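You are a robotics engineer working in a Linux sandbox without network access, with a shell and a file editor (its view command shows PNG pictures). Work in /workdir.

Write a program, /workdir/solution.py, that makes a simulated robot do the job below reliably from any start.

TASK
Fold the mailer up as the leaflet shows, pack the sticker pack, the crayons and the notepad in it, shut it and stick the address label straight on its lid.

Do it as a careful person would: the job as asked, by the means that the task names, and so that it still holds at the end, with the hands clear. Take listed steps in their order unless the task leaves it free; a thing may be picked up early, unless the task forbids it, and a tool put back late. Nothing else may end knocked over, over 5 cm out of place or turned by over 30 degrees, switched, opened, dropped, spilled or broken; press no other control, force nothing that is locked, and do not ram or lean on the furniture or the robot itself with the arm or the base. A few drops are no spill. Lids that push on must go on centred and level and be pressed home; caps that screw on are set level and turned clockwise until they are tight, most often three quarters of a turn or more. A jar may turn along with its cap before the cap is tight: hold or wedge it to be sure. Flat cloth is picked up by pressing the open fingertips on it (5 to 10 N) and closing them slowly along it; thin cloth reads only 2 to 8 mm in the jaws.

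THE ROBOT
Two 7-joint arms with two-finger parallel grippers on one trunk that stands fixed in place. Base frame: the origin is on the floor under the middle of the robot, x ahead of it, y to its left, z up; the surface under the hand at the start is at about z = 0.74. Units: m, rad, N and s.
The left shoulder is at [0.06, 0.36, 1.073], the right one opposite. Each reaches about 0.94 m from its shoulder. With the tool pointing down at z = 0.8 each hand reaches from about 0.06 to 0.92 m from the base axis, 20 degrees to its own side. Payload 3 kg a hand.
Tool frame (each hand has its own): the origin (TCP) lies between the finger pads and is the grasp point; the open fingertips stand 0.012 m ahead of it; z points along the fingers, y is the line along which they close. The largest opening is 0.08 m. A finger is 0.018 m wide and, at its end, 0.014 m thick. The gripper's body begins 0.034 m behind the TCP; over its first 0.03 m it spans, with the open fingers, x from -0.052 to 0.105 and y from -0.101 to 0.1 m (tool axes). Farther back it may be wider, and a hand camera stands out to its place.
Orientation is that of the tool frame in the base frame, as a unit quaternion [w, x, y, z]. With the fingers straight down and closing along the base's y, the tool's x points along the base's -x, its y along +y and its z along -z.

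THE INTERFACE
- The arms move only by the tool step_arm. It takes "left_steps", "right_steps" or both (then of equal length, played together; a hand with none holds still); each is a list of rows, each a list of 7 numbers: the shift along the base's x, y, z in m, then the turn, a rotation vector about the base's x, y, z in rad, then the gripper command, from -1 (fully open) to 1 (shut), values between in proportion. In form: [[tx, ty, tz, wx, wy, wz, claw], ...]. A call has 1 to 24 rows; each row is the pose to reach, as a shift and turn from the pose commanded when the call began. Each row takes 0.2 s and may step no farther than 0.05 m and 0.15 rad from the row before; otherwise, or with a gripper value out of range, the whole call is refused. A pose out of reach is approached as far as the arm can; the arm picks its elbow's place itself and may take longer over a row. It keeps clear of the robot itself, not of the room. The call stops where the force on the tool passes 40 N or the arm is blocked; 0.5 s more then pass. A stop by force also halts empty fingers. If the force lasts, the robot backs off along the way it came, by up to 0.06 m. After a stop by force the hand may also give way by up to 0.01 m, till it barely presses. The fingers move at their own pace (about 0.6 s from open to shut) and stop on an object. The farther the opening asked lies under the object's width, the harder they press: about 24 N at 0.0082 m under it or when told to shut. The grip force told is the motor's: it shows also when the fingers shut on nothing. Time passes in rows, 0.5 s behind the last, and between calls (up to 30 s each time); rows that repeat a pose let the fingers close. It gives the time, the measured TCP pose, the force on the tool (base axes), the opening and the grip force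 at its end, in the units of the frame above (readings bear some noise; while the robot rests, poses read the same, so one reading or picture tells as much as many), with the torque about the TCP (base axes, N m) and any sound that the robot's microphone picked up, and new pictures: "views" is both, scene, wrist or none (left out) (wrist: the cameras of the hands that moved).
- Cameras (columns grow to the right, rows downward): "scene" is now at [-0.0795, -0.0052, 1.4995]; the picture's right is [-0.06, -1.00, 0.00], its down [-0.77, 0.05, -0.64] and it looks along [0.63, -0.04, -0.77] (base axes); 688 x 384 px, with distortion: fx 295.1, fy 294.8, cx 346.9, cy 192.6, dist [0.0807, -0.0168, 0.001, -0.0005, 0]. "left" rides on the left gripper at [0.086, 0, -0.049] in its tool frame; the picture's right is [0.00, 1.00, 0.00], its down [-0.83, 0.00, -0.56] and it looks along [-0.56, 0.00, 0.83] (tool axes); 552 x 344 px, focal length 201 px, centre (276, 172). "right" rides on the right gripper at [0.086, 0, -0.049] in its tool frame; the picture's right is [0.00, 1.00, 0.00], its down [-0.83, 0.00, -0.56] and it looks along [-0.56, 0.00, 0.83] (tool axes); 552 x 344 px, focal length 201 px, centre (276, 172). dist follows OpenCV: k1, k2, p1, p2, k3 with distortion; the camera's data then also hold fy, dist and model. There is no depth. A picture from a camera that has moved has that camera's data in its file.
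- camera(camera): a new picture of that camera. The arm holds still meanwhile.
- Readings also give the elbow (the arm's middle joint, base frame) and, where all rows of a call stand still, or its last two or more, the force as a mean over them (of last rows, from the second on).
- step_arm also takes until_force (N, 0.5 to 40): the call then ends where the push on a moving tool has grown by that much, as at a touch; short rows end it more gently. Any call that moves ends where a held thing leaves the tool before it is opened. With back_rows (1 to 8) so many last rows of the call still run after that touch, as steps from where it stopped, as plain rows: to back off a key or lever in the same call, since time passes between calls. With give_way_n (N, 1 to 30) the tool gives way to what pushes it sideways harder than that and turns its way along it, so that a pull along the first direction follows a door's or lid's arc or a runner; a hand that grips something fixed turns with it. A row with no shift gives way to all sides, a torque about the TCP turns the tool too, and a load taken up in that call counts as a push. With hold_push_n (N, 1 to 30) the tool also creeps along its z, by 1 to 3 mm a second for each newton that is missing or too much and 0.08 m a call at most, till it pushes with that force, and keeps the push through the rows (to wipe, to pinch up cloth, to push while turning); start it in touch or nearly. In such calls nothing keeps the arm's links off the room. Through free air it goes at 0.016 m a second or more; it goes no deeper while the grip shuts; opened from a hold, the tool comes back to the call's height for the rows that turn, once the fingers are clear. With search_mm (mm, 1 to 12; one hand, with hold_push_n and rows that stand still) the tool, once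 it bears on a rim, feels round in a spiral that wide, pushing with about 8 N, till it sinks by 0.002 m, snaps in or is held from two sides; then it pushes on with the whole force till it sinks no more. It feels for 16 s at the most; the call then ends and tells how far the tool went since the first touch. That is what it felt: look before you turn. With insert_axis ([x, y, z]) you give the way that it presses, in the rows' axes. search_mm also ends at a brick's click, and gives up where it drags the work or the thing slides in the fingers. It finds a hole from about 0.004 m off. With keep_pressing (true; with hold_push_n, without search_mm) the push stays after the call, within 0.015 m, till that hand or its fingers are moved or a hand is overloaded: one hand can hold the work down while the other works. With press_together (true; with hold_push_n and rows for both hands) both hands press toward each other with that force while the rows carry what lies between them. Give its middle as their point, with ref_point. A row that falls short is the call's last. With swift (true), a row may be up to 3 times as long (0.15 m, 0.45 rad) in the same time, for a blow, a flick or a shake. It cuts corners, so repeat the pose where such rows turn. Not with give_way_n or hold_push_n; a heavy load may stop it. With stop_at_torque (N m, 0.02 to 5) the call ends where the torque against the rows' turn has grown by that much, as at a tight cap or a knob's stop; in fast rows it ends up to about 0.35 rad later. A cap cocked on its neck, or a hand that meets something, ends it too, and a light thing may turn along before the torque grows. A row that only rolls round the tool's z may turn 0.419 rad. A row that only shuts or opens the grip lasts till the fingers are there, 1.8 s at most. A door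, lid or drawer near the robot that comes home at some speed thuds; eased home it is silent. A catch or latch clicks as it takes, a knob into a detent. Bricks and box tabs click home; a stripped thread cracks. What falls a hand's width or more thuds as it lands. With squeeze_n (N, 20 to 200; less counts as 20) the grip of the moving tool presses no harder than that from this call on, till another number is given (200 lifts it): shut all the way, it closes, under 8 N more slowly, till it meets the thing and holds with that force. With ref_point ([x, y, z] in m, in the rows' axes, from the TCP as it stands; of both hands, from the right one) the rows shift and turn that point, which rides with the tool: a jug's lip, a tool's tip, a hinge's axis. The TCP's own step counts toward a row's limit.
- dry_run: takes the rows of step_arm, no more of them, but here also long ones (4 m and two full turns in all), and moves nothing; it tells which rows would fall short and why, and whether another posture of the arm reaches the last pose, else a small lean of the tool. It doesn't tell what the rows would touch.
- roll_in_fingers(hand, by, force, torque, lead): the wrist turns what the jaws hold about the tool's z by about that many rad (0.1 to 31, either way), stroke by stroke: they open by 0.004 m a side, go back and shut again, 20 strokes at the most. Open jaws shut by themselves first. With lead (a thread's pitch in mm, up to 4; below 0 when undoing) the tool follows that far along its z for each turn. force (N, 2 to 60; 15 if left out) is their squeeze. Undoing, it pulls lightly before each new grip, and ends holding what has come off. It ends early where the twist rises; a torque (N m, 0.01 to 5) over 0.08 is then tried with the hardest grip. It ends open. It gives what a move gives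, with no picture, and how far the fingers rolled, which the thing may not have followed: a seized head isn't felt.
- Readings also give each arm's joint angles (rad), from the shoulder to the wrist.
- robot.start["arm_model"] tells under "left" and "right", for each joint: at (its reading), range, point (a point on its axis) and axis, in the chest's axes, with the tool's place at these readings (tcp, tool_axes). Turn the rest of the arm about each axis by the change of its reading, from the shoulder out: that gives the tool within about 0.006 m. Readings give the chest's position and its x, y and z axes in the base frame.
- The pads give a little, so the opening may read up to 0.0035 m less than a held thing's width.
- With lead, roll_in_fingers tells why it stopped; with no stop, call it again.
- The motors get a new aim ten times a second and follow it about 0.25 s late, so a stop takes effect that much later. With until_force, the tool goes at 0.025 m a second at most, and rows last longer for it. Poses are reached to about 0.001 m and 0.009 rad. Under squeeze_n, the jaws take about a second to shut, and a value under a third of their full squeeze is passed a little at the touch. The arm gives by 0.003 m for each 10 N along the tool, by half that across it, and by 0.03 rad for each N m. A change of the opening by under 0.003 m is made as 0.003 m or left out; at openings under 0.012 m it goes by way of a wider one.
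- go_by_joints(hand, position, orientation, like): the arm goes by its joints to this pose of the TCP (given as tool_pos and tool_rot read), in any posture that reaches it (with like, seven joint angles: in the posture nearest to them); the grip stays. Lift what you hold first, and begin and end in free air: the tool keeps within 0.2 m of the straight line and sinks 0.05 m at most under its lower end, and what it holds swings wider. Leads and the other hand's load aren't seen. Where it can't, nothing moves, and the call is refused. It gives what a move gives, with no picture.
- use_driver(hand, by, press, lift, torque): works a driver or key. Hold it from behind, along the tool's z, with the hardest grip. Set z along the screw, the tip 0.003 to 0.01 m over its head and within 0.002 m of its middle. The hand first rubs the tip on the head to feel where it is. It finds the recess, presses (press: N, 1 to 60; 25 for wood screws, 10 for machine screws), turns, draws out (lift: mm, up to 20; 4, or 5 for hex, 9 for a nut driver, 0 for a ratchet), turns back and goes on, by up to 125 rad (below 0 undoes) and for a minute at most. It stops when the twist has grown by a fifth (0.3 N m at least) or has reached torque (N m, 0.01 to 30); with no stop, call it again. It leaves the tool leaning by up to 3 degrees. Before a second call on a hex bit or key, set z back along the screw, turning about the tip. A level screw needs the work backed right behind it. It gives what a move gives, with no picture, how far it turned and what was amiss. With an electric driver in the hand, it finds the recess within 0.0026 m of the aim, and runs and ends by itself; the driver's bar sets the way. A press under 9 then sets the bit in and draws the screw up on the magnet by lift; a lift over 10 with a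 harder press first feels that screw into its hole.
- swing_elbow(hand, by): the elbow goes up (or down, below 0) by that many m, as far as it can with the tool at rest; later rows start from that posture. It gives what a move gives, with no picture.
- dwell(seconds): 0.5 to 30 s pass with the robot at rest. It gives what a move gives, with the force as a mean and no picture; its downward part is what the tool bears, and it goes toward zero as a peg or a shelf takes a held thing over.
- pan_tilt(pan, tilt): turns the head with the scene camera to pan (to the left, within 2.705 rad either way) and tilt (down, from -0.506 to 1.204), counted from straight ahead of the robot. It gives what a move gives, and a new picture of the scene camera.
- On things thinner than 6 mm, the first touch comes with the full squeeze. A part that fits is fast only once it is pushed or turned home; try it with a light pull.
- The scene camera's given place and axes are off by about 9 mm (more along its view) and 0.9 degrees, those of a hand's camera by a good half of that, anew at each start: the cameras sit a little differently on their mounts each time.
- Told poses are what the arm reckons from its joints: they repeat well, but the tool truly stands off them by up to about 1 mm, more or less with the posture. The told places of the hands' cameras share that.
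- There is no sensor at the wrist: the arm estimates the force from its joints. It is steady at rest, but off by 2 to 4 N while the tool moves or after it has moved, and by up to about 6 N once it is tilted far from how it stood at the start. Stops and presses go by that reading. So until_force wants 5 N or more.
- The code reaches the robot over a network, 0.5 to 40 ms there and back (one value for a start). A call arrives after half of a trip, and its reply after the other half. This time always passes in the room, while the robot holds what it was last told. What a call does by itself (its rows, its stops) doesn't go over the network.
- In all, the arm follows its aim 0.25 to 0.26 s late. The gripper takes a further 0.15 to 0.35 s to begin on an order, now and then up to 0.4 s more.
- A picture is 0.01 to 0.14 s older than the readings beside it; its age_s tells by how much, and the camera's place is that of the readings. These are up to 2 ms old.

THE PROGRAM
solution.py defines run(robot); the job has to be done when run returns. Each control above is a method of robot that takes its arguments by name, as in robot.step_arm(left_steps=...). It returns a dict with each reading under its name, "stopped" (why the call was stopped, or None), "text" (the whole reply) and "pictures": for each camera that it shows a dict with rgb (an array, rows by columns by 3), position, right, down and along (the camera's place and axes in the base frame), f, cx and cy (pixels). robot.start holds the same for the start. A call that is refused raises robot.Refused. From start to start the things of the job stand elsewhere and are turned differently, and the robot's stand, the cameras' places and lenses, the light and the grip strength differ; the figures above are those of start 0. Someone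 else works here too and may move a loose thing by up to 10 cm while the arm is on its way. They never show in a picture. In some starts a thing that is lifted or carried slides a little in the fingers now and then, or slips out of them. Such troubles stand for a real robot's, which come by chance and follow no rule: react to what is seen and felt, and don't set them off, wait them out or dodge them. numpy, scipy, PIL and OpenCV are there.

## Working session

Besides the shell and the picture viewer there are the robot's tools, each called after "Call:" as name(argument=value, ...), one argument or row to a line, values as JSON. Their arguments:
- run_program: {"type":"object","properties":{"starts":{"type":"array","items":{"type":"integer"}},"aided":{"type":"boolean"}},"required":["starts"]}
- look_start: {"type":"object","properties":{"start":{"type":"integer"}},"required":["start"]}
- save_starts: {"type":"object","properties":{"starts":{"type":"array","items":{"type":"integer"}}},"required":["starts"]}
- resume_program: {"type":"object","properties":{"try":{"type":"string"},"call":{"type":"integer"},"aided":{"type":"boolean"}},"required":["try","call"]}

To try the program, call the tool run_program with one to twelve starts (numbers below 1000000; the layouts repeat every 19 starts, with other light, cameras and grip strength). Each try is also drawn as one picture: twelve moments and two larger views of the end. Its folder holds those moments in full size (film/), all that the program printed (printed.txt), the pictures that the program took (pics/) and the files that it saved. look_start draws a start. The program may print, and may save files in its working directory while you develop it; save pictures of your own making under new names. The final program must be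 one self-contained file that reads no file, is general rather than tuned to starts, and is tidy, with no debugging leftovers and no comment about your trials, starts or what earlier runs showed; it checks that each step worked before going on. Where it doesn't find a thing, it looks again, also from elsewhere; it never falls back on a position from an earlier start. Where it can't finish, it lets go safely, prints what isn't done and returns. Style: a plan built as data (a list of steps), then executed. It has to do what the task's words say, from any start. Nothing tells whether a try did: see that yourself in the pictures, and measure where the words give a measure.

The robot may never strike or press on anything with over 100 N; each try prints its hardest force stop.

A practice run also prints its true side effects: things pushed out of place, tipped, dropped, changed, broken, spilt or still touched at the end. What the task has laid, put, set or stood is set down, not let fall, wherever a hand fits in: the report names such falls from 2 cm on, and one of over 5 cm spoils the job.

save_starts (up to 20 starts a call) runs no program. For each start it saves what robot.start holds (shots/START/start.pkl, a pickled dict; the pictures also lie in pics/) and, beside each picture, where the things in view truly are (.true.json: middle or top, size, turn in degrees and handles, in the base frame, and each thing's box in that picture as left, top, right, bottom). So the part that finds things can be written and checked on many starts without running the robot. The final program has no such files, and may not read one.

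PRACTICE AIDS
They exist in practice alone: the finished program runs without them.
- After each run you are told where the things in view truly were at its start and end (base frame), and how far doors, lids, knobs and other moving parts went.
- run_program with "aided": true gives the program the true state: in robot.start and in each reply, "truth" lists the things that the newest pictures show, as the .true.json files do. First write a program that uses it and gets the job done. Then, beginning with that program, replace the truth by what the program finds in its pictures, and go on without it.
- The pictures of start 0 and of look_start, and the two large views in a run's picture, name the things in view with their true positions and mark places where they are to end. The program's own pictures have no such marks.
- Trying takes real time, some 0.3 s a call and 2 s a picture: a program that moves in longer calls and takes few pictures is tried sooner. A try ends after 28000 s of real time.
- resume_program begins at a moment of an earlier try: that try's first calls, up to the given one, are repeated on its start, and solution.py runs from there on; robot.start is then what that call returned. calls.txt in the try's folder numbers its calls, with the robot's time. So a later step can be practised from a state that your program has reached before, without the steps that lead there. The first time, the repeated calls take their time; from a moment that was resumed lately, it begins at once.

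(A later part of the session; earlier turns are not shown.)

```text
truly, at the start (base frame, m): mailer middle [0.455, -0.201, 0.741], turned -91.0 degrees; sticker pack middle [0.441, 0.264, 0.752], turned -33.0 degrees; mailer inside top [0.459, -0.202, 0.743], turned -91.0 degrees; crayons middle [0.484, 0.33, 0.753], turned -31.0 degrees; notepad middle [0.397, 0.196, 0.752], turned -35.0 degrees; address label middle [0.54, -0.442, 0.815], turned -118.0 degrees; mailer right back ear middle [0.539, -0.325, 0.741], turned to 0.0 degrees (shut 90.0, open 0.0); mailer right outer wall middle [0.452, -0.329, 0.741], turned to -0.0 degrees (shut 90.0, open 0.0); order tray middle [0.441, 0.265, 0.745], turned -33.0 degrees; mailer right wall top middle [0.451, -0.361, 0.741], turned to 0.0 degrees (shut 90.0, open 0.0); mailer back wall middle [0.543, -0.204, 0.741], turned to -0.0 degrees (shut 90.0, open 0.0); mailer right inner wall middle [0.45, -0.393, 0.741], turned to 0.0 degrees (shut 90.0, open 0.0); label feeder middle [0.577, -0.462, 0.777], turned -118.0 degrees; mailer right front ear middle [0.366, -0.32, 0.741], turned to -0.0 degrees (shut 90.0, open 0.0); mailer right lid wing middle [0.628, -0.314, 0.741], turned to 0.0 degrees (shut 90.0, open 0.0); mailer front wall middle [0.368, -0.199, 0.741], turned to 0.0 degrees (shut 90.0, open 0.0)
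truly, at the end (base frame, m): mailer middle [0.225, -0.101, 0.706], turned -90.0 degrees; sticker pack middle [0.441, 0.264, 0.752], turned -33.0 degrees; mailer inside top [0.228, -0.101, 0.709], turned -90.0 degrees; crayons middle [0.484, 0.33, 0.753], turned -31.0 degrees; notepad middle [0.397, 0.196, 0.752], turned -35.0 degrees; address label middle [0.54, -0.442, 0.815], turned -118.0 degrees; mailer right lid wing middle [0.318, -0.209, 0.831], turned to 0.0 degrees (shut 90.0, open 0.0); order tray middle [0.441, 0.265, 0.745], turned -33.0 degrees; mailer left lid wing middle [0.318, 0.008, 0.831], turned to 0.1 degrees (shut 90.0, open 0.0); mailer tuck flap middle [0.342, -0.101, 0.909], turned to 0.8 degrees (shut 90.0, open 0.0); mailer right back ear middle [0.29, -0.222, 0.746], turned to 0.2 degrees (shut 90.0, open 0.0); label feeder middle [0.577, -0.462, 0.777], turned -118.0 degrees; mailer right inner wall middle [0.225, -0.292, 0.706], turned to 0.3 degrees (shut 90.0, open 0.0); mailer left back ear middle [0.29, 0.02, 0.747], turned to 0.2 degrees (shut 90.0, open 0.0); mailer left inner wall middle [0.225, 0.091, 0.707], turned to -0.2 degrees (shut 90.0, open 0.0); mailer right wall top middle [0.225, -0.261, 0.706], turned to -0.3 degrees (shut 90.0, open 0.0)
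truly, parts that move: mailer right back ear turns from 90 (shut) to 0 (open) degrees: 0 at the start, 0 to 0.8 on the way, 0.2 at the end; mailer right outer wall turns from 90 (shut) to 0 (open) degrees: -0 at the start, -0.5 to 2.3 on the way, -0.2 at the end; mailer right wall top turns from 90 (shut) to 0 (open) degrees: 0 at the start, -0.5 to 0.3 on the way, -0.3 at the end; mailer back wall turns from 90 (shut) to 0 (open) degrees: -0 at the start, -1.3 to 116.2 on the way, 56.5 at the end; mailer right inner wall turns from 90 (shut) to 0 (open) degrees: 0 at the start, -0.1 to 0.6 on the way, 0.3 at the end; mailer right front ear turns from 90 (shut) to 0 (open) degrees: -0 at the start, -1.8 to 0.8 on the way, 0.8 at the end; mailer right lid wing turns from 90 (shut) to 0 (open) degrees: 0 at the start, 0 to 0 on the way, 0 at the end; mailer front wall turns from 90 (shut) to 0 (open) degrees: 0 at the start, -4.3 to 135.2 on the way, 80.2 at the end
fold up the back wall: a move was stopped: it fell short
fold up the back wall: the mailer is not clearly seen
fold up the back wall: the mailer is not clearly seen

start 74: the program ran to its end; ended at 767 s after 560 calls; force stops 0; side effects: none; picture: runs/076_start74/film.png
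truly, at the start (base frame, m): mailer middle [0.451, -0.166, 0.741], turned -58.0 degrees; sticker pack middle [0.641, 0.267, 0.752], turned 106.0 degrees; mailer inside top [0.454, -0.164, 0.743], turned -58.0 degrees; crayons middle [0.565, 0.245, 0.753], turned 108.0 degrees; notepad middle [0.719, 0.289, 0.752], turned 104.0 degrees; address label middle [0.496, -0.443, 0.815], turned -83.0 degrees; mailer right front ear middle [0.442, -0.315, 0.741], turned to -0.0 degrees (shut 90.0, open 0.0); mailer right outer wall middle [0.519, -0.274, 0.741], turned to -0.0 degrees (shut 90.0, open 0.0); mailer front wall middle [0.377, -0.213, 0.741], turned to 0.0 degrees (shut 90.0, open 0.0); order tray middle [0.64, 0.266, 0.745], turned 106.0 degrees; mailer right wall top middle [0.536, -0.301, 0.741], turned to 0.0 degrees (shut 90.0, open 0.0); mailer left lid wing middle [0.541, 0.019, 0.741], turned to 0.0 degrees (shut 90.0, open 0.0); mailer right inner wall middle [0.553, -0.328, 0.741], turned to 0.0 degrees (shut 90.0, open 0.0); mailer right back ear middle [0.589, -0.222, 0.741], turned to 0.0 degrees (shut 90.0, open 0.0); mailer back wall middle [0.525, -0.119, 0.741], turned to -0.0 degrees (shut 90.0, open 0.0); label feeder middle [0.537, -0.438, 0.777], turned -83.0 degrees
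truly, at the end (base frame, m): address label middle [0.468, -0.065, 0.799], turned -89.0 degrees; label feeder middle [0.539, -0.438, 0.777], turned -83.0 degrees; mailer right wall top middle [0.467, -0.143, 0.8], turned to 89.3 degrees (shut 90.0, open 0.0); mailer left wall top middle [0.465, 0.048, 0.8], turned to 88.0 degrees (shut 90.0, open 0.0); mailer right outer wall middle [0.467, -0.146, 0.771], turned to 89.5 degrees (shut 90.0, open 0.0); mailer left outer wall middle [0.465, 0.051, 0.771], turned to 89.5 degrees (shut 90.0, open 0.0); mailer right inner wall middle [0.467, -0.139, 0.771], turned to 90.0 degrees (shut 90.0, open 0.0); mailer left inner wall middle [0.465, 0.044, 0.771], turned to 91.3 degrees (shut 90.0, open 0.0); order tray middle [0.64, 0.266, 0.745], turned 106.0 degrees; mailer lid middle [0.467, -0.047, 0.797], turned to 91.5 degrees (shut 90.0, open 0.0); mailer front wall middle [0.407, -0.048, 0.77], turned to 89.5 degrees (shut 90.0, open 0.0)
truly, parts that move: mailer right front ear turns from 90 (shut) to 0 (open) degrees: -0 at the start, -0.6 to 151.2 on the way, 89.5 at the end; mailer right outer wall turns from 90 (shut) to 0 (open) degrees: -0 at the start, -0 to 90.4 on the way, 89.5 at the end; mailer front wall turns from 90 (shut) to 0 (open) degrees: 0 at the start, -3.9 to 134.4 on the way, 89.5 at the end; mailer right wall top turns from 90 (shut) to 0 (open) degrees: 0 at the start, 0 to 99.2 on the way, 89.3 at the end; mailer left lid wing turns from 90 (shut) to 0 (open) degrees: 0 at the start, 0 to 168.8 on the way, 89 at the end; mailer right inner wall turns from 90 (shut) to 0 (open) degrees: 0 at the start, 0 to 107.2 on the way, 90 at the end; mailer right back ear turns from 90 (shut) to 0 (open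) degrees: 0 at the start, -1.1 to 157.9 on the way, 89.5 at the end; mailer back wall turns from 90 (shut) to 0 (open) degrees: -0 at the start, -1 to 141 on the way, 90.8 at the end

start 75: the program ran to its end; ended at 769 s after 559 calls; force stops 0; side effects: none; picture: runs/076_start75/film.png
truly, at the start (base frame, m): mailer middle [0.502, -0.09, 0.741], turned -76.0 degrees; sticker pack middle [0.557, 0.288, 0.752], turned 54.0 degrees; mailer inside top [0.505, -0.089, 0.743], turned -76.0 degrees; crayons middle [0.493, 0.334, 0.753], turned 56.0 degrees; notepad middle [0.623, 0.24, 0.752], turned 53.0 degrees; address label middle [0.603, -0.429, 0.815], turned -111.0 degrees; order tray middle [0.556, 0.288, 0.745], turned 54.0 degrees; mailer left inner wall middle [0.454, 0.096, 0.741], turned to 0.0 degrees (shut 90.0, open 0.0); mailer left wall top middle [0.462, 0.065, 0.741], turned to 0.0 degrees (shut 90.0, open 0.0); mailer right outer wall middle [0.533, -0.213, 0.741], turned to -0.0 degrees (shut 90.0, open 0.0); mailer right front ear middle [0.448, -0.229, 0.741], turned to -0.0 degrees (shut 90.0, open 0.0); mailer right wall top middle [0.541, -0.245, 0.741], turned to 0.0 degrees (shut 90.0, open 0.0); mailer left outer wall middle [0.47, 0.034, 0.741], turned to -0.0 degrees (shut 90.0, open 0.0); mailer front wall middle [0.417, -0.112, 0.741], turned to 0.0 degrees (shut 90.0, open 0.0); mailer left back ear middle [0.555, 0.049, 0.741], turned to 0.0 degrees (shut 90.0, open 0.0); mailer right back ear middle [0.616, -0.186, 0.741], turned to 0.0 degrees (shut 90.0, open 0.0)
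truly, at the end (base frame, m): address label middle [0.467, -0.064, 0.799], turned -89.0 degrees; order tray middle [0.556, 0.288, 0.745], turned 54.0 degrees; mailer right wall top middle [0.464, -0.142, 0.8], turned to 88.8 degrees (shut 90.0, open 0.0); mailer left wall top middle [0.461, 0.048, 0.8], turned to 85.8 degrees (shut 90.0, open 0.0); label feeder middle [0.643, -0.445, 0.777], turned -112.0 degrees; mailer right outer wall middle [0.464, -0.145, 0.771], turned to 89.5 degrees (shut 90.0, open 0.0); mailer left outer wall middle [0.461, 0.052, 0.771], turned to 89.5 degrees (shut 90.0, open 0.0); mailer right inner wall middle [0.464, -0.138, 0.771], turned to 90.5 degrees (shut 90.0, open 0.0); mailer left inner wall middle [0.461, 0.044, 0.771], turned to 93.5 degrees (shut 90.0, open 0.0); mailer lid middle [0.463, -0.047, 0.797], turned to 91.5 degrees (shut 90.0, open 0.0); mailer front wall middle [0.403, -0.048, 0.77], turned to 89.3 degrees (shut 90.0, open 0.0)
truly, parts that move: mailer left inner wall turns from 90 (shut) to 0 (open) degrees: 0 at the start, 0 to 110.1 on the way, 93.5 at the end; mailer left wall top turns from 90 (shut) to 0 (open) degrees: 0 at the start, -0.3 to 91.7 on the way, 85.8 at the end; mailer right outer wall turns from 90 (shut) to 0 (open) degrees: -0 at the start, -0 to 90.4 on the way, 89.5 at the end; mailer right front ear turns from 90 (shut) to 0 (open) degrees: -0 at the start, -0.2 to 150.8 on the way, 89.5 at the end; mailer right wall top turns from 90 (shut) to 0 (open) degrees: 0 at the start, 0 to 99.2 on the way, 88.8 at the end; mailer left outer wall turns from 90 (shut) to 0 (open) degrees: -0 at the start, -0.2 to 90.4 on the way, 89.5 at the end; mailer front wall turns from 90 (shut) to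 0 (open) degrees: 0 at the start, -4 to 134.1 on the way, 89.3 at the end; mailer left back ear turns from 90 (shut) to 0 (open) degrees: 0 at the start, -11.5 to 157.5 on the way, 89.5 at the end
```

```bash
cd /workdir && grep -B1 'TROUBLE\|FALSE\|FAILED\|REFUSED' runs/076*/log.txt | cut -c1-260; grep END runs/076*/log.txt
```

```text
runs/076_start59/log.txt-  #465 t=656 at 0.470,-0.001,0 [0.96] TF:55 L:48 BW:91 || M[-0,1,1 y-0.1 t0] cray[-41,1,12 y-90 t0] LLW=88 RLW=89 note[39,-0,28 y-90 t0] stic[41,1,11 y-90 t0]
runs/076_start59/log.txt:  TROUBLE the tuck flap stands at only 55 degrees
--
runs/076_start59/log.txt-  #503 t=695 at 0.478,-0.003,0 [0.95] TF:50 L:52 BW:91 || M[0,2,1 y-0.1 t0] bw~91 cray[-42,0,12 y-90 t0] LLW=88 L=51 RLW=89 TF=52 note[39,1,28 y-90 t0] stic[41,1,11 y-89 t0]
runs/076_start59/log.txt:  TROUBLE the tuck flap stands at only 50 degrees
--
runs/076_start59/log.txt-  #541 t=735 at 0.487,-0.004,-0 [0.94] TF:48 L:53 BW:91 || M[1,2,1 y0.0 t0] bw~91 cray[-43,-1,12 y-90 t0] LLW=88 L=52 RLW=89 TF=49 note[40,1,28 y-90 t0] stic[42,1,11 y-89 t0]
runs/076_start59/log.txt:  TROUBLE the tuck flap stands at only 48 degrees
--
runs/076_start62/log.txt-== 0 find the things on the table (call 0, t=0)
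runs/076_start62/log.txt:  TROUBLE the blank and the table's edge are not clearly seen
runs/076_start62/log.txt-== 0 find the things on the table (call 22, t=25, AGAIN)
runs/076_start62/log.txt:  TROUBLE the blank and the table's edge are not clearly seen
runs/076_start62/log.txt-== 0 find the things on the table (call 45, t=51, AGAIN)
runs/076_start62/log.txt:  TROUBLE the blank and the table's edge are not clearly seen
--
runs/076_start63/log.txt-  notepad err 2,-2,-8 y0
runs/076_start63/log.txt:  TROUBLE the notepad is not between the fingers
--
runs/076_start64/log.txt-161 t=214 raise_back_wall:1078 l 4,1,136 F 0,-2,3 o0.0 g16 | r 180,1,6 F 0,-1,13 o69.9  left hand out of reach, approached as far as the arm can: row 1 (row 1: the arm would meet the other arm; short by 0.017 m and 0.105 rad)
runs/076_start64/log.txt:  TROUBLE a move was stopped: it fell short
--
runs/076_start64/log.txt-192 t=282 raise_back_wall:1081 l -177,97,196 F -1,-3,1 o0.0 g17 | r 180,-1,116 F 0,1,-1 o70.0  heard: thud
runs/076_start64/log.txt:  LOCATE FAILED the mailer is not clearly seen [0.16, 0.14, 0.0, 0.0, 0.02, 0.0] M[-148,102,-681 y-54.7 t74]
runs/076_start64/log.txt:  TROUBLE the mailer is not clearly seen
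runs/076_start64/log.txt:  LOCATE FAILED the mailer is not clearly seen [0.0, 0.1, 0.05, 0.0, 0.02, 0.0] M[-148,102,-681 y-54.7 t74]
--
runs/076_start68/log.txt-  #464 t=650 at 0.458,-0.052,-6 [0.93] TF:55 L:49 BW:91 || M[-3,1,1 y-0.1 t0] cray[-41,-1,12 y-90 t0] LLW=89 RLW=88 TF=56 note[42,-3,28 y-90 t0] stic[38,-1,11 y-90 t0]
runs/076_start68/log.txt:  TROUBLE the tuck flap stands at only 55 degrees
--
runs/076_start68/log.txt-  #503 t=692 at 0.466,-0.053,-6 [0.95] TF:52 L:52 BW:91 || M[-2,1,1 y-0.3 t0] bw~92 cray[-43,-3,12 y-90 t0] LLW=89 L=51 RLW=88 TF=54 note[43,-3,28 y-90 t0] stic[39,-2,11 y-90 t0]
runs/076_start68/log.txt:  TROUBLE the tuck flap stands at only 52 degrees
--
runs/076_start68/log.txt-  #542 t=735 at 0.477,-0.054,-6 [0.95] TF:48 L:54 BW:91 || M[-2,1,1 y0.5 t0] bw~92 cray[-44,-3,12 y89 t0] LLW=89 L=52 RLW=88 TF=50 note[43,-2,28 y-90 t0] stic[40,-2,11 y-90 t0]
runs/076_start68/log.txt:  TROUBLE the tuck flap stands at only 48 degrees
--
runs/076_start71/log.txt-226 t=337 raise_side:1185 l -168,-42,53 F -0,-0,-0 o79.9 | r 66,-58,39 F -1,1,-0 o2.9 g45 stopped in row 6 (right hand): the force on the tool passed its limit at 40 N (the reading 
runs/076_start71/log.txt:  TROUBLE a move was stopped: stopped in row 6 (right hand): the force on the tool passed its limit at 40 N (the readings are from after the stop); the commanded pose is now the measured one
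--
runs/076_start73/log.txt-144 t=191 raise_back_wall:1078 l 3,-3,130 F -1,0,2 o0.0 g27 | r 180,0,6 F -0,-3,17 o69.7  left hand out of reach, approached as far as the arm can: row 1 (row 1: the arm would meet the other arm; short by 0.017 m and 0.105 rad)
runs/076_start73/log.txt:  TROUBLE a move was stopped: it fell short
runs/076_start73/log.txt:  LOCATE FAILED the mailer is not clearly seen [0.03, 0.58, 0.05, 0.54, 0.12, 0.48] M[1,-154,-27 y2.8 t13] bw~54
runs/076_start73/log.txt:  LOCATE FAILED the mailer is not clearly seen [0.11, 0.49, 0.16, 0.48, 0.1, 0.49] M[1,-155,-34 y2.8 t14] bw~43
runs/076_start57/log.txt:END call 552 t=762 []
runs/076_start58/log.txt:END call 568 t=762 []
runs/076_start59/log.txt:END call 541 t=735 ['shut the lid']
runs/076_start62/log.txt:END call 62 t=68 ['find the things on the table']
runs/076_start63/log.txt:END call 574 t=767 []
runs/076_start64/log.txt:END call 227 t=312 ['fold up the back wall']
runs/076_start68/log.txt:END call 542 t=735 ['shut the lid']
runs/076_start70/log.txt:END call 582 t=764 []
runs/076_start71/log.txt:END call 601 t=798 []
runs/076_start73/log.txt:END call 183 t=227 ['fold up the back wall']
runs/076_start74/log.txt:END call 560 t=767 []
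runs/076_start75/log.txt:END call 559 t=769 []
```

```bash
cd /workdir && for s in 59 68 57; do echo "--- $s"; awk '/^== 15/{c++} c==1' runs/076_start$s/full.txt | grep -v '^      q' | sed -n '1,32p' | cut -c1-150 | awk 'NR>7'; done
```

```text
--- 59
428 t=605 approach:841 l -40,16,246 F -0,-1,1 o49.6 | r 78,-59,59 F 2,0,11 o0.0 g18  
432 t=606 hold_lid:1317 l -40,27,197 F 1,0,0 o49.6 | r 78,-59,59 F 2,0,11 o0.0 g17  
433 t=608 hold_lid:1318 l -40,27,197 F 0,0,0 o2.8 g22 | r 77,-59,59 F 3,1,11 o0.0 g17  
434 t=609 hold_lid:1320 l -40,27,197 F -1,-1,7 o2.8 g22 | r 77,-59,59 F 3,1,12 o0.0 g18  
435 t=612 crease_flap:1352 l -39,75,197 F 2,-4,5 o2.8 g22 | r 77,-59,59 F 2,1,12 o0.0 g17  
436 t=614 crease_flap:1353 l -40,75,197 F 1,-1,1 o66.0 | r 77,-59,59 F 2,1,11 o0.0 g17  
437 t=616 crease_flap:1359 l -43,97,183 F 0,-1,-0 o66.0 | r 77,-59,59 F 1,1,11 o0.0 g18  
438 t=617 crease_flap:1359 l -45,107,178 F 0,-2,-1 o66.0 | r 77,-59,59 F 2,0,12 o0.0 g17  
439 t=621 crease_flap:1360 l -45,74,134 F 0,-2,3 o66.0 | r 77,-59,59 F 1,1,11 o0.0 g18  
440 t=622 crease_flap:1360 l -45,82,127 F -1,-3,6 o66.0 | r 77,-59,59 F 1,1,11 o0.0 g18  
441 t=624 crease_flap:1361 l -45,79,160 F 0,-2,0 o66.0 | r 77,-59,59 F 1,0,11 o0.0 g17  
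442 t=626 clamp_lid:1371 l -45,54,166 F 1,0,-1 o72.8 | r 77,-59,59 F 1,1,11 o0.0 g18  
443 t=628 clamp_lid:1371 l -45,30,173 F -0,0,-1 o78.0 | r 77,-59,59 F 1,0,11 o0.0 g17  
444 t=628 clamp_lid:1371 l -45,22,176 F -0,1,-2 o78.0 | r 77,-59,59 F 1,1,11 o0.0 g17  
445 t=630 clamp_lid:1373 l -45,27,171 F -1,-1,1 o78.0 | r 77,-59,59 F 1,1,11 o0.0 g18  
446 t=632 clamp_lid:1373 l -45,28,158 F 0,1,1 o78.0 | r 77,-59,59 F 1,1,11 o0.0 g17  
447 t=633 clamp_lid:1373 l -45,27,153 F -0,-0,0 o78.0 | r 77,-59,59 F 1,1,10 o0.0 g17  
448 t=634 clamp_lid:1373 l -45,27,146 F 0,-0,2 o78.0 | r 77,-59,59 F 1,1,11 o0.0 g17  
449 t=635 clamp_lid:1373 l -45,27,142 F 0,-2,1 o68.4 | r 77,-59,59 F 1,1,11 o0.0 g17  
450 t=636 clamp_lid:1373 l -45,29,138 F 1,-2,3 o61.2 | r 77,-59,59 F 1,1,10 o0.0 g18  
451 t=638 clamp_upright_lid:1388 l -45,28,137 F -0,-2,3 o61.2 | r 260,-61,166 F 0,0,1 o40.0  
452 t=639 clamp_upright_lid:1388 l -45,28,137 F -1,-2,3 o61.2 | r 330,-51,201 F 1,0,0 o79.8  
453 t=641 shut_lid:1404 l -45,0,119 F 1,-0,1 o61.2 | r 330,-51,201 F 1,1,0 o79.8  
454 t=643 shut_lid:1404 l -45,-19,89 F 0,-1,3 o61.6 g3 | r 330,-51,201 F 0,0,1 o79.8  
455 t=645 shut_lid:1405 l -44,-21,81 F -1,0,15 o62.0 g3 | r 330,-51,201 F 1,0,1 o79.8  
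--- 68
424 t=597 approach:841 l -218,-35,261 F -1,0,-0 o68.6 | r 78,-58,59 F 2,-1,13 o0.0 g28  
425 t=598 approach:841 l -111,2,253 F -0,-2,-2 o58.0 | r 78,-58,59 F 3,-2,14 o0.0 g28  
426 t=600 approach:841 l -40,28,248 F -0,-1,-2 o49.9 | r 78,-58,59 F 4,-2,14 o0.0 g28  
430 t=601 hold_lid:1317 l -40,36,199 F -1,-1,-3 o49.9 | r 78,-58,59 F 3,-2,14 o0.0 g28  
431 t=603 hold_lid:1318 l -40,36,199 F -1,-0,-3 o2.5 g37 | r 78,-58,59 F 4,-2,14 o0.0 g28  
432 t=604 hold_lid:1320 l -40,36,199 F -3,-1,3 o2.5 g37 | r 78,-58,59 F 3,-2,14 o0.0 g29  
433 t=605 crease_flap:1352 l -40,75,197 F 0,-5,4 o2.7 g38 | r 77,-58,59 F 2,-1,14 o0.0 g28  
434 t=608 crease_flap:1353 l -40,74,197 F -0,-2,-1 o66.2 | r 77,-58,59 F 2,-1,14 o0.0 g29  
435 t=609 crease_flap:1359 l -43,97,183 F 2,-2,-0 o66.2 | r 77,-58,59 F 2,-2,14 o0.0 g28  
436 t=610 crease_flap:1359 l -45,107,178 F 1,-2,1 o66.2 | r 77,-58,59 F 2,-1,13 o0.0 g28  
437 t=614 crease_flap:1360 l -45,74,133 F 1,-2,4 o66.2 | r 77,-58,59 F 2,-2,14 o0.0 g29  
438 t=616 crease_flap:1360 l -45,83,126 F -0,-3,2 o66.2 | r 77,-58,59 F 2,-2,13 o0.0 g28  
439 t=618 crease_flap:1361 l -45,79,160 F -0,-2,-2 o66.2 | r 77,-58,59 F 1,-2,13 o0.0 g28  
440 t=619 clamp_lid:1371 l -45,54,166 F 0,0,-1 o72.2 | r 77,-58,59 F 2,-2,13 o0.0 g29  
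441 t=620 clamp_lid:1371 l -45,30,173 F 1,0,1 o78.1 | r 77,-58,59 F 2,-2,13 o0.0 g28  
442 t=621 clamp_lid:1371 l -46,23,175 F 1,-1,2 o78.3 | r 77,-58,59 F 1,-2,13 o0.0 g28  
443 t=622 clamp_lid:1373 l -46,28,171 F 2,1,2 o78.3 | r 77,-58,59 F 1,-1,14 o0.0 g28  
444 t=624 clamp_lid:1373 l -45,28,158 F 2,1,1 o78.3 | r 77,-58,59 F 1,-1,14 o0.0 g29  
445 t=625 clamp_lid:1373 l -45,27,152 F 2,2,3 o78.3 | r 77,-58,59 F 1,-1,14 o0.0 g28  
446 t=627 clamp_lid:1373 l -45,27,146 F 1,0,3 o78.3 | r 77,-58,59 F 1,-1,14 o0.0 g28  
447 t=628 clamp_lid:1373 l -45,27,141 F 0,0,3 o68.6 | r 77,-58,59 F 1,-1,13 o0.0 g29  
448 t=629 clamp_lid:1373 l -45,28,138 F 1,-1,6 o61.0 | r 77,-58,59 F 1,-1,14 o0.0 g28  
449 t=631 clamp_upright_lid:1388 l -46,29,137 F 1,-1,3 o61.0 | r 251,-44,160 F -1,-1,2 o33.8  
450 t=632 clamp_upright_lid:1388 l -46,29,137 F 2,-1,3 o61.0 | r 312,-18,190 F -3,-2,4 o68.9  
451 t=633 clamp_upright_lid:1388 l -46,29,137 F 2,-1,2 o60.8 | r 333,-10,200 F -2,-1,3 o79.9  
--- 57
426 t=599 approach:841 l -112,-3,251 F 1,1,1 o57.8 | r 78,-58,59 F 2,2,9 o0.0 g20  
427 t=600 approach:841 l -39,15,245 F 0,1,1 o49.8 | r 78,-58,59 F 1,2,8 o0.0 g19  
431 t=601 hold_lid:1317 l -40,26,197 F 0,1,1 o49.8 | r 78,-58,59 F 2,2,9 o0.0 g19  
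432 t=603 hold_lid:1318 l -40,26,197 F 0,1,1 o2.7 g26 | r 77,-58,59 F 2,2,9 o0.0 g19  
433 t=604 hold_lid:1320 l -40,27,197 F -1,1,6 o2.7 g26 | r 77,-58,59 F 2,3,8 o0.0 g19  
434 t=607 crease_flap:1352 l -39,76,197 F 1,-2,6 o2.7 g27 | r 77,-58,59 F -0,2,8 o0.0 g19  
435 t=609 crease_flap:1353 l -39,75,197 F 1,2,1 o65.9 | r 77,-58,59 F 1,2,9 o0.0 g20  
436 t=611 crease_flap:1359 l -44,97,182 F -0,-0,2 o65.9 | r 77,-58,59 F 1,2,9 o0.0 g19  
437 t=612 crease_flap:1359 l -45,106,178 F 1,-0,2 o65.9 | r 77,-58,59 F 1,2,9 o0.0 g19  
438 t=616 crease_flap:1360 l -44,74,134 F -1,-1,7 o65.9 | r 77,-58,59 F 1,2,8 o0.0 g19  
439 t=617 crease_flap:1360 l -44,82,126 F -0,-0,7 o65.9 | r 77,-58,59 F 1,2,9 o0.0 g19  
440 t=619 crease_flap:1361 l -45,79,159 F -0,2,1 o65.9 | r 77,-58,59 F 1,2,9 o0.0 g19  
441 t=620 clamp_lid:1371 l -45,55,166 F -1,-0,2 o73.1 | r 77,-58,59 F 1,2,9 o0.0 g20  
442 t=622 clamp_lid:1371 l -45,30,173 F -1,0,1 o77.9 | r 77,-58,59 F 0,2,9 o0.0 g19  
443 t=623 clamp_lid:1371 l -45,22,175 F -1,-0,-1 o77.9 | r 77,-58,59 F 1,2,8 o0.0 g19  
444 t=624 clamp_lid:1373 l -46,27,170 F -2,-0,1 o78.1 | r 77,-58,59 F 1,2,9 o0.0 g19  
445 t=626 clamp_lid:1373 l -44,28,158 F 0,2,2 o78.1 | r 77,-58,59 F 0,2,9 o0.0 g20  
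446 t=627 clamp_lid:1373 l -45,27,152 F -1,1,3 o77.9 | r 77,-58,59 F 1,2,9 o0.0 g20  
447 t=628 clamp_lid:1373 l -45,27,146 F 0,0,4 o78.1 | r 77,-58,59 F 0,2,9 o0.0 g19  
448 t=630 clamp_lid:1373 l -45,28,141 F -2,-1,5 o68.5 | r 77,-58,59 F 0,2,9 o0.0 g19  
449 t=631 clamp_lid:1373 l -45,29,137 F 1,-1,4 o61.9 | r 77,-58,59 F 0,2,8 o0.0 g20  
450 t=633 clamp_upright_lid:1388 l -45,29,137 F -0,-0,4 o61.9 | r 260,-59,165 F -0,1,-1 o40.5  
451 t=634 clamp_upright_lid:1388 l -45,29,137 F -1,-0,4 o61.9 | r 330,-48,200 F -0,3,-2 o80.0  
452 t=636 shut_lid:1404 l -45,0,118 F 0,1,6 o60.5 | r 330,-48,200 F -0,2,-1 o80.0  
453 t=638 shut_lid:1404 l -45,-19,90 F 0,1,7 o60.9 | r 330,-48,200 F -0,2,-1 o80.0  
```

```bash
cd /workdir && cat src/c_eyes.py
```

```text
# ---------------------------------------------------------------- seeing

WOOD = np.array([200.0, 177.0, 128.0])      # the table top in white light
LABEL = np.array([60.0, 85.0])
Item = namedtuple("Item", "size colour")
ITEMS = {
    "sticker pack": Item((50, 100, 17), lambda r, g, b: (b < 0.56 * g) & (r > 0.95 * g) & (r < 1.3 * g)),
    "crayons": Item((46, 98, 18), lambda r, g, b: (r < 0.86 * g - 4) & (b > r) & (b < 1.1 * g)),
    "notepad": Item((50, 76, 16), lambda r, g, b: (b > 1.14 * g + 4) & (b > 1.05 * r) & (r > g + 2)),
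}
LOW, OVER_TRAY, OVER_FEEDER = range(3)
MOUNT_SPREAD = np.array([5.0, 5.0, 10.0, 0.5, 0.5, 0.5])     # mm and degrees that a camera may sit off


def white_balance(picture):
    """The gains that give the table its true colour in a picture that mostly shows the table."""
    colours = cv2.blur(np.float32(picture["rgb"]), (5, 5))[::3, ::3].reshape(-1, 3)
    yellowness = colours[:, 1] - colours[:, 2]
    return WOOD / np.median(colours[yellowness >= np.percentile(yellowness, 88)], axis=0)


class View:
    """A white-balanced picture and its camera. `mount` corrects the camera's told place and axes."""

    def __init__(self, camera, picture, mount, gains):
        self.camera = camera
        self.told_place = np.array(picture["position"], float)
        self.told_axes = Rotation.from_matrix(np.transpose([picture[k] for k in ("right", "down", "along")])).as_matrix()
        self.focal = np.array([picture["f"], picture.get("fy", picture["f"])])
        self.centre = np.array([picture["cx"], picture["cy"]])
        self.lens = np.array(picture.get("dist", np.zeros(5)), float)
        self.remount(mount)
        self.rgb = np.float32(picture["rgb"] * gains)
        self.size = np.array(self.rgb.shape[1::-1])
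        self.red, self.green, self.blue = cv2.split(cv2.GaussianBlur(self.rgb, (0, 0), 0.8))
        self.light = (self.red + self.green + self.blue) / 3 + 10
        self.magenta = 0.68 * self.red + 0.32 * self.blue - self.green      # zero on wood and on all greys
        self.pink = np.float32((self.magenta > 0.075 * self.light) & (self.red > self.blue * 0.92)
                               & (0.35 * self.red + 0.65 * self.blue - self.green > 0.035 * self.light))
        self.wood = np.float32((self.blue < 0.86 * self.green) & (self.blue > 0.45 * self.green)
                               & (self.red > self.green) & (self.light > 55)) * (1 - self.pink)

    def remount(self, mount):
        self.place = self.told_place + self.told_axes @ mount[:3] / 1000
        self.axes = self.told_axes @ cv2.Rodrigues(np.radians(mount[3:]))[0]

    def _distort(self, flat):
        k1, k2, p1, p2, k3 = self.lens
        x, y = flat[..., 0], flat[..., 1]
        r = np.minimum(x * x + y * y, 2.5)
        bulge = 1 + r * (k1 + r * (k2 + r * k3))
        return np.stack([x * bulge + 2 * p1 * x * y + p2 * (r + 2 * x * x), y * bulge + 2 * p2 * x * y + p1 * (r + 2 * y * y)], -1)

    def project(self, points):
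        seen = (points - self.place) @ self.axes
        return self.centre + self.focal * self._distort(seen[..., :2] / np.maximum(seen[..., 2:], 1e-4))

    def rays(self, pixels):
        flat = goal = (pixels - self.centre) / self.focal
        for _ in range(6 if self.lens.any() else 0):
            flat = flat + goal - self._distort(flat)
        return np.concatenate([flat, np.ones_like(flat[..., :1])], -1) @ self.axes.T

    def at_height(self, pixels, z):
        rays = self.rays(np.asarray(pixels, float))
        return self.place + rays * (z - self.place[2]) / np.minimum(rays[..., 2:], -1e-3)

    def shows(self, pixels, margin=0):
        return ((pixels >= margin) & (pixels <= self.size - 1 - margin)).all(-1)

    @staticmethod
    def sample(image, pixels):
        return map_coordinates(image, [pixels[..., 1], pixels[..., 0]], order=1, prefilter=False)


def panels_met(view, frame, placed, pixels):
    """For each pixel, the number of the nearest panel that its ray meets, or -1."""
    eye, rays = frame.local(view.place), view.rays(pixels) @ frame.axes
    nearest, met = np.full(len(rays), np.inf), np.full(len(rays), -1)
    for number, (name, (axes, shift)) in enumerate(placed.items()):
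        start, along = (eye - shift) @ axes, rays @ axes
        way = (CARD * (start[2] > CARD / 2) - start[2]) / (along[:, 2] + 1e-12)
        normals, limits = PANELS[name].bounds
        inside = ((start[:2] + way[:, None] * along[:, :2]) @ normals.T <= limits).all(1) & (way > 0) & (way < nearest)
        nearest[inside], met[inside] = way[inside], number
    return met


def place_points(frame, placed, numbers, points):
    """Where points of the flat blank lie in the room, each on the panel with its number."""
    axes, shifts = (np.array(part) for part in zip(*placed.values()))
    return frame.world(np.einsum("nij,nj->ni", axes[numbers], points) + shifts[numbers])


class Outline:
    """The points of the mailer's rim that stand against the background in a view, and where the view has them."""

    def __init__(self, view, frame, bends, reach):
        self.view, placed = view, fold(bends)
        eye = frame.local(view.place)
        faces = np.array([CARD * ((eye - shift) @ axes[:, 2] > CARD / 2) for axes, shift in placed.values()])
        numbers, points = RIM.numbers, np.column_stack([RIM.points, faces[RIM.numbers]])
        pixels, ahead, beyond = (view.project(place_points(frame, placed, numbers, points + np.pad(step, ((0, 0), (0, 1)))))
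                                 for step in (0 * RIM.outward, RIM.outward[:, ::-1] * (1, -1), RIM.outward))
        normals = (ahead - pixels)[:, ::-1] * (1, -1)
        normals /= np.linalg.norm(normals, axis=1, keepdims=True) + 1e-9
        normals *= np.sign(((beyond - pixels) * normals).sum(1, keepdims=True))
        keep = view.shows(pixels, reach + 3)
        keep &= view.sample(view.pink + view.wood, pixels - 3 * normals) > 0.5        # else something hides it
        for offset, on_card in ((-2.0, True), (1.5, False), (4.0, False)):
            keep &= (panels_met(view, frame, placed, pixels + offset * normals) >= 0) == on_card
        self.numbers, self.points, self.normals = numbers[keep], points[keep], normals[keep]
        self.offsets = self._edge_offsets(pixels[keep], reach)
        self.found = np.isfinite(self.offsets)
        self.goals = pixels[keep] + np.nan_to_num(self.offsets)[:, None] * self.normals

    def _edge_offsets(self, pixels, reach):
        """How far along its normal each point finds the end of the pink; nan where it finds none."""
        view, steps = self.view, np.arange(-reach, reach + 0.1, 0.5)
        def along(image, offset):
            return view.sample(image, pixels[:, None] + (steps + offset)[None, :, None] * self.normals[:, None])
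        drop = along(view.magenta, -1) - along(view.magenta, 1)
        edge = (along(view.pink, -2) > 0.5) & (along(view.pink, 2.5) < 0.5) & (drop > 3)
        best = np.clip(np.argmax(drop * edge / (1 + (steps / reach) ** 2), axis=1), 1, len(steps) - 2)
        before, peak, after = (drop[np.arange(len(pixels)), best + k] for k in (-1, 0, 1))
        offsets = steps[best] + 0.25 * np.clip((after - before) / np.maximum(2 * peak - before - after, 1e-3), -2, 2)
        return np.where(edge.any(1), offsets, np.nan)

    def misses(self, frame, placed):
        pixels = self.view.project(place_points(frame, placed, self.numbers, self.points))
        return ((pixels - self.goals) * self.normals).sum(1)[self.found]


def fit_mailer(views, frame, bends, free=(), mounts=None, reaches=(10, 6, 3, 2)):
    """Fits the mailer's place, the `free` bends and, if given, the cameras' `mounts` to its outline in the views.

    Gives the frame, the bends and the share of the outline that then lies where it should.
    """
    cameras = sorted(mounts or ())
    def state(values):
        for k, camera in enumerate(cameras):
            mounts[camera] = values[3 + len(free):][6 * k:6 * k + 6] * MOUNT_SPREAD
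        for view in views if cameras else ():
            view.remount(mounts[view.camera])
        return frame.moved(*values[:3]), {**bends, **{n: float(bends.get(n, 0) + v) for n, v in zip(free, values[3:])}}
    def misses(values):
        moved, bent = state(values)
        placed = fold(bent)
        return np.concatenate([*(outline.misses(moved, placed) for outline in outlines), values * stiffness])
    stiffness = np.array([0.01] * 3 + [0.1] * len(free) + [1.0] * 6 * len(cameras))
    values = np.zeros(len(stiffness))
    for reach in reaches:
        outlines = [Outline(view, *state(values), reach) for view in views]
        miss = misses(values)
        slopes = np.transpose([(misses(values + 0.01 * unit) - miss) / 0.01 for unit in np.eye(len(values))])
        step = np.zeros(len(values))
        for _ in range(6):
            weights = 1 / (1 + ((miss + slopes @ step) / (0.25 * reach)) ** 2)
            weights[-len(values):] = 1
            step = -np.linalg.solve(slopes.T * weights @ slopes, slopes.T * weights @ miss)
        values = values + step
    hits = np.sum(np.abs(misses(values)[:-len(values)]) < 1.2)
    return (*state(values), hits / max(60, sum(len(outline.found) for outline in outlines)))


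def search_mailer(views, near, bends, shift, angle):
    """The frame, up to `shift` mm and `angle` degrees from `near`, at which most of the mailer falls on pink."""
    points = place_points(Frame((0, 0, 0), 0), fold(bends), *SPOTS)
    for shifts, angles in ((span(-shift, shift, 20), span(-angle, angle, 10)), (span(-18, 18, 6), span(-9, 9, 3))):
        offsets = np.array([(dx, dy, 0) for dx in shifts for dy in shifts])
        scores = np.zeros((len(angles), len(offsets)))
        for k, degrees in enumerate(angles):
            spots = near.moved(0, 0, degrees).world(1000 * points) + offsets[:, None] / 1000
            for view in views:
                pixels = view.project(spots)
                scores[k] += np.where(view.shows(pixels), view.sample(view.pink, pixels), 0.6).sum(1)
        k, j = np.unravel_index(scores.argmax(), scores.shape)
        near = near.moved(*offsets[j, :2], angles[k])
    return near


def gauge_bend(views, frame, bends, name):
    """Of the ways in which a crease may stand, that in which the panels best match the shades of the views."""
    ways = possible_bends(name)
    placings = [fold({**bends, **way}) for way in ways]
    carried = np.flatnonzero([bool(ways[0].keys() & lineage(panel)) for panel in PANELS])
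    rim = np.isin(RIM.numbers, carried)
    costs = np.zeros(len(ways))
    for view in views:
        swept = view.project(np.vstack([place_points(frame, placed, RIM.numbers[rim], np.pad(RIM.points[rim], ((0, 0), (0, 1))))
                                        for placed in placings]))
        low, high = np.clip([swept.min(0) - 4, swept.max(0) + 4], 0, view.size - 1)
        stride = max(1.0, np.sqrt(np.prod(high - low) / 2500))
        pixels = np.mgrid[low[0]:high[0]:stride, low[1]:high[1]:stride].reshape(2, -1).T
        if view.camera in HANDS:        # what is neither card nor table low in the picture may be the hand's own fingers
            pixels = pixels[(view.sample(view.pink + view.wood, pixels) > 0.5) | (pixels[:, 1] < 0.66 * view.size[1])]
        pink, shade = view.sample(view.pink, pixels) > 0.5, np.log(view.sample(view.light, pixels))
        for k, placed in enumerate(placings):
            met = panels_met(view, frame, placed, pixels)
            on = pink & (met >= 0)
            means = np.bincount(met[on], shade[on], len(PANELS)) / np.maximum(np.bincount(met[on], minlength=len(PANELS)), 1)
            costs[k] += np.sum(pink != (met >= 0)) + np.minimum(((shade[on] - means[met[on]]) / 0.4) ** 2, 1).sum()
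    return ways[costs.argmin()]


def stray_share(view, frame, bends):
    """The share of the mailer's visible spots that fall well out on the bare table. Panels seen edge on don't count."""
    spots, lifted = (place_points(frame, fold(bends), SPOTS[0], SPOTS[1] + height * UP) for height in (0, 1000))
    distances = np.linalg.norm(spots - view.place, axis=1)
    facing = np.abs(((lifted - spots) * (spots - view.place)).sum(1)) > 0.25 * distances
    pixels, pixel_size = view.project(spots[facing]), 1000 * distances[facing] / view.focal[0]
    bare = np.sum(view.sample(cv2.distanceTransform(np.uint8(view.wood), cv2.DIST_L2, 3) - 1, pixels) * pixel_size > 3)
    return bare / max(bare + view.sample(view.pink, pixels).sum(), 30)


def find_table_edge(views, y):
    """The x of the table's front edge near that y, where its bright top ends."""
    xs, ys = np.arange(0.15, 0.55, 0.001), np.linspace(y - 0.3, y + 0.3, 121)
    found = []
    for view in views:
        pixels = view.project(np.stack(np.broadcast_arrays(xs[:, None], ys, TABLE), -1))
        green = view.sample(view.green, pixels)
        usable = view.shows(pixels, 2) & (view.sample(cv2.dilate(view.pink, np.ones((7, 7))), pixels) == 0)
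        both = usable[6:] & usable[:-6] & (view.sample(view.wood, pixels)[6:] > 0)
        rise = np.sum((green[6:] - green[:-6]) * both, 1) / np.maximum(both.sum(1), 30)
        if rise.max() > 25:
            near = (np.abs(np.arange(len(rise)) - rise.argmax()) < 5) & (rise > rise.max() / 2)
            found.append(np.average(xs[3:-3][near], weights=rise[near]))
    agreed = [x for x in found if abs(x - np.median(found)) < 0.006]
    return np.mean(agreed) if len(agreed) > len(views) / 2 else None


def item_pixels(view, item):
    """The largest patch of an item's colour."""
    mask = np.uint8(item.colour(view.red, view.green, view.blue) & (view.light > 22))
    count, patches = cv2.connectedComponents(cv2.dilate(mask, np.ones((3, 3))))
    sizes = np.bincount(patches[mask > 0], minlength=count)
    return np.argwhere((patches == sizes.argmax()) & (mask > 0))[:, ::-1]


def find_item(view, item, floor, tolerance):
    """The frame of the top of a boxed item that lies at the height `floor`, with Y along it; None if it isn't seen."""
    pixels = item_pixels(view, item)
    if len(pixels) < 40:
        return None
    directions = np.array([heading(a)[:2] for a in range(0, 360, 15)]).T
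    extents = (pixels @ directions).max(0)
    corners = np.array([(x, y, z) for x in (-0.5, 0.5) for y in (-0.5, 0.5) for z in (-1, 0)]) * item.size
    middle = Frame(view.at_height(pixels.mean(0), floor + item.size[2] / 1000), 0)
    def misses(values):
        miss = (view.project(middle.moved(*values).world(corners)) @ directions).max(0) - extents
        return miss - np.clip(np.median(miss), -1, 2)       # blur thins or thickens a patch all round
    best = min((least_squares(misses, (0, 0, yaw), loss="soft_l1", max_nfev=20) for yaw in (-60, 0, 60)), key=lambda fit: fit.cost)
    millimetres = np.abs(best.fun).mean() * 1000 * np.linalg.norm(middle.origin - view.place) / view.focal[0]
    return middle.moved(*best.x) if millimetres < tolerance else None


def find_label(view, plane, reach, shade, start=-np.inf):
    """Where the label lies within `reach` mm of the origin of the frame `plane`: X, Y and its turn from Y. Else None.

    It is taken to be brighter than `shade`. What lies before Y = `start` is hidden.
    """
    steps = np.arange(-reach, reach + 1.0)
    pixels = view.project(plane.world(np.stack(np.broadcast_arrays(steps, steps[:, None], 0.0), -1)))
    whiteness = view.sample(np.minimum(view.green, 4 * view.blue - 3 * view.green) * (1 - view.pink), pixels)
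    white = cv2.morphologyEx(np.uint8((whiteness > shade) & (steps[:, None] > start)), cv2.MORPH_CLOSE, np.ones((5, 5)))
    cv2.drawContours(white, cv2.findContours(white, cv2.RETR_EXTERNAL, cv2.CHAIN_APPROX_SIMPLE)[0], -1, 1, cv2.FILLED)
    solid = cv2.morphologyEx(white, cv2.MORPH_OPEN, cv2.getStructuringElement(cv2.MORPH_ELLIPSE, (25, 25)))
    for contour in cv2.findContours(solid, cv2.RETR_EXTERNAL, cv2.CHAIN_APPROX_NONE)[0]:
        outline = contour[:, 0] - reach
        middle, size, angle = cv2.minAreaRect(outline)
        width, length = size if abs(wrap(angle, 180)) < 45 else size[::-1]
        seen, angle = outline[outline[:, 1] > start + 4], wrap(angle, 90)
        fits = abs(length - LABEL[1]) < 8 or (len(seen) < len(outline) and 35 < length < LABEL[1])
        if fits and abs(width - LABEL[0]) < 8 and cv2.contourArea(contour) > 0.8 * width * length:
            def misses(values):
                beyond = np.abs((seen - values[:2]) @ turn(UP, values[2])[:2, :2]) - values[3:] / 2
                return np.append(beyond.max(1), 0.1 * (values[3:] - LABEL))
            guess = (*(middle + (length - LABEL[1]) / 2 * heading(angle + 90)[:2]), angle, *LABEL)
            return tuple(least_squares(misses, guess, loss="cauchy", f_scale=0.7).x[:3])
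    return None


class Room:
    """How far each place on the table is from the things that stand on it."""
    CELL = 0.004
    CORNER = np.array([0.15, -0.8])

    def __init__(self, views, edge, tray, label):
        cells = self.CORNER + self.CELL * np.stack(np.mgrid[:230, :400], -1)
        points = np.concatenate([cells, np.full_like(cells[..., :1], TABLE)], -1)
        bare = np.any([view.sample(view.wood + view.pink, view.project(points)) > 0.5 for view in views], axis=0)
        bare = cv2.morphologyEx(np.uint8(bare | (cells[..., 0] < edge + 0.015)), cv2.MORPH_CLOSE, np.ones((3, 3)))
        bare = cv2.morphologyEx(bare, cv2.MORPH_OPEN, np.ones((7, 7))) > 0
        from_tray, from_label = (np.linalg.norm(cells - place[:2], axis=-1) for place in (tray, label))
        frees = np.logical_or.accumulate([bare & (from_tray > 0.075) & (from_label > 0.055), from_tray < 0.175, from_label < 0.14])
        self.gaps = [1000 * self.CELL * (distance_transform_edt(free) - distance_transform_edt(~free)) for free in frees]

    def gap(self, points, level):
        """Millimetres from each point (x, y) to the nearest thing that reaches up to that level."""
        cells = np.moveaxis((points - self.CORNER) / self.CELL, -1, 0)
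        return map_coordinates(self.gaps[level], cells, order=0, mode="nearest")
```

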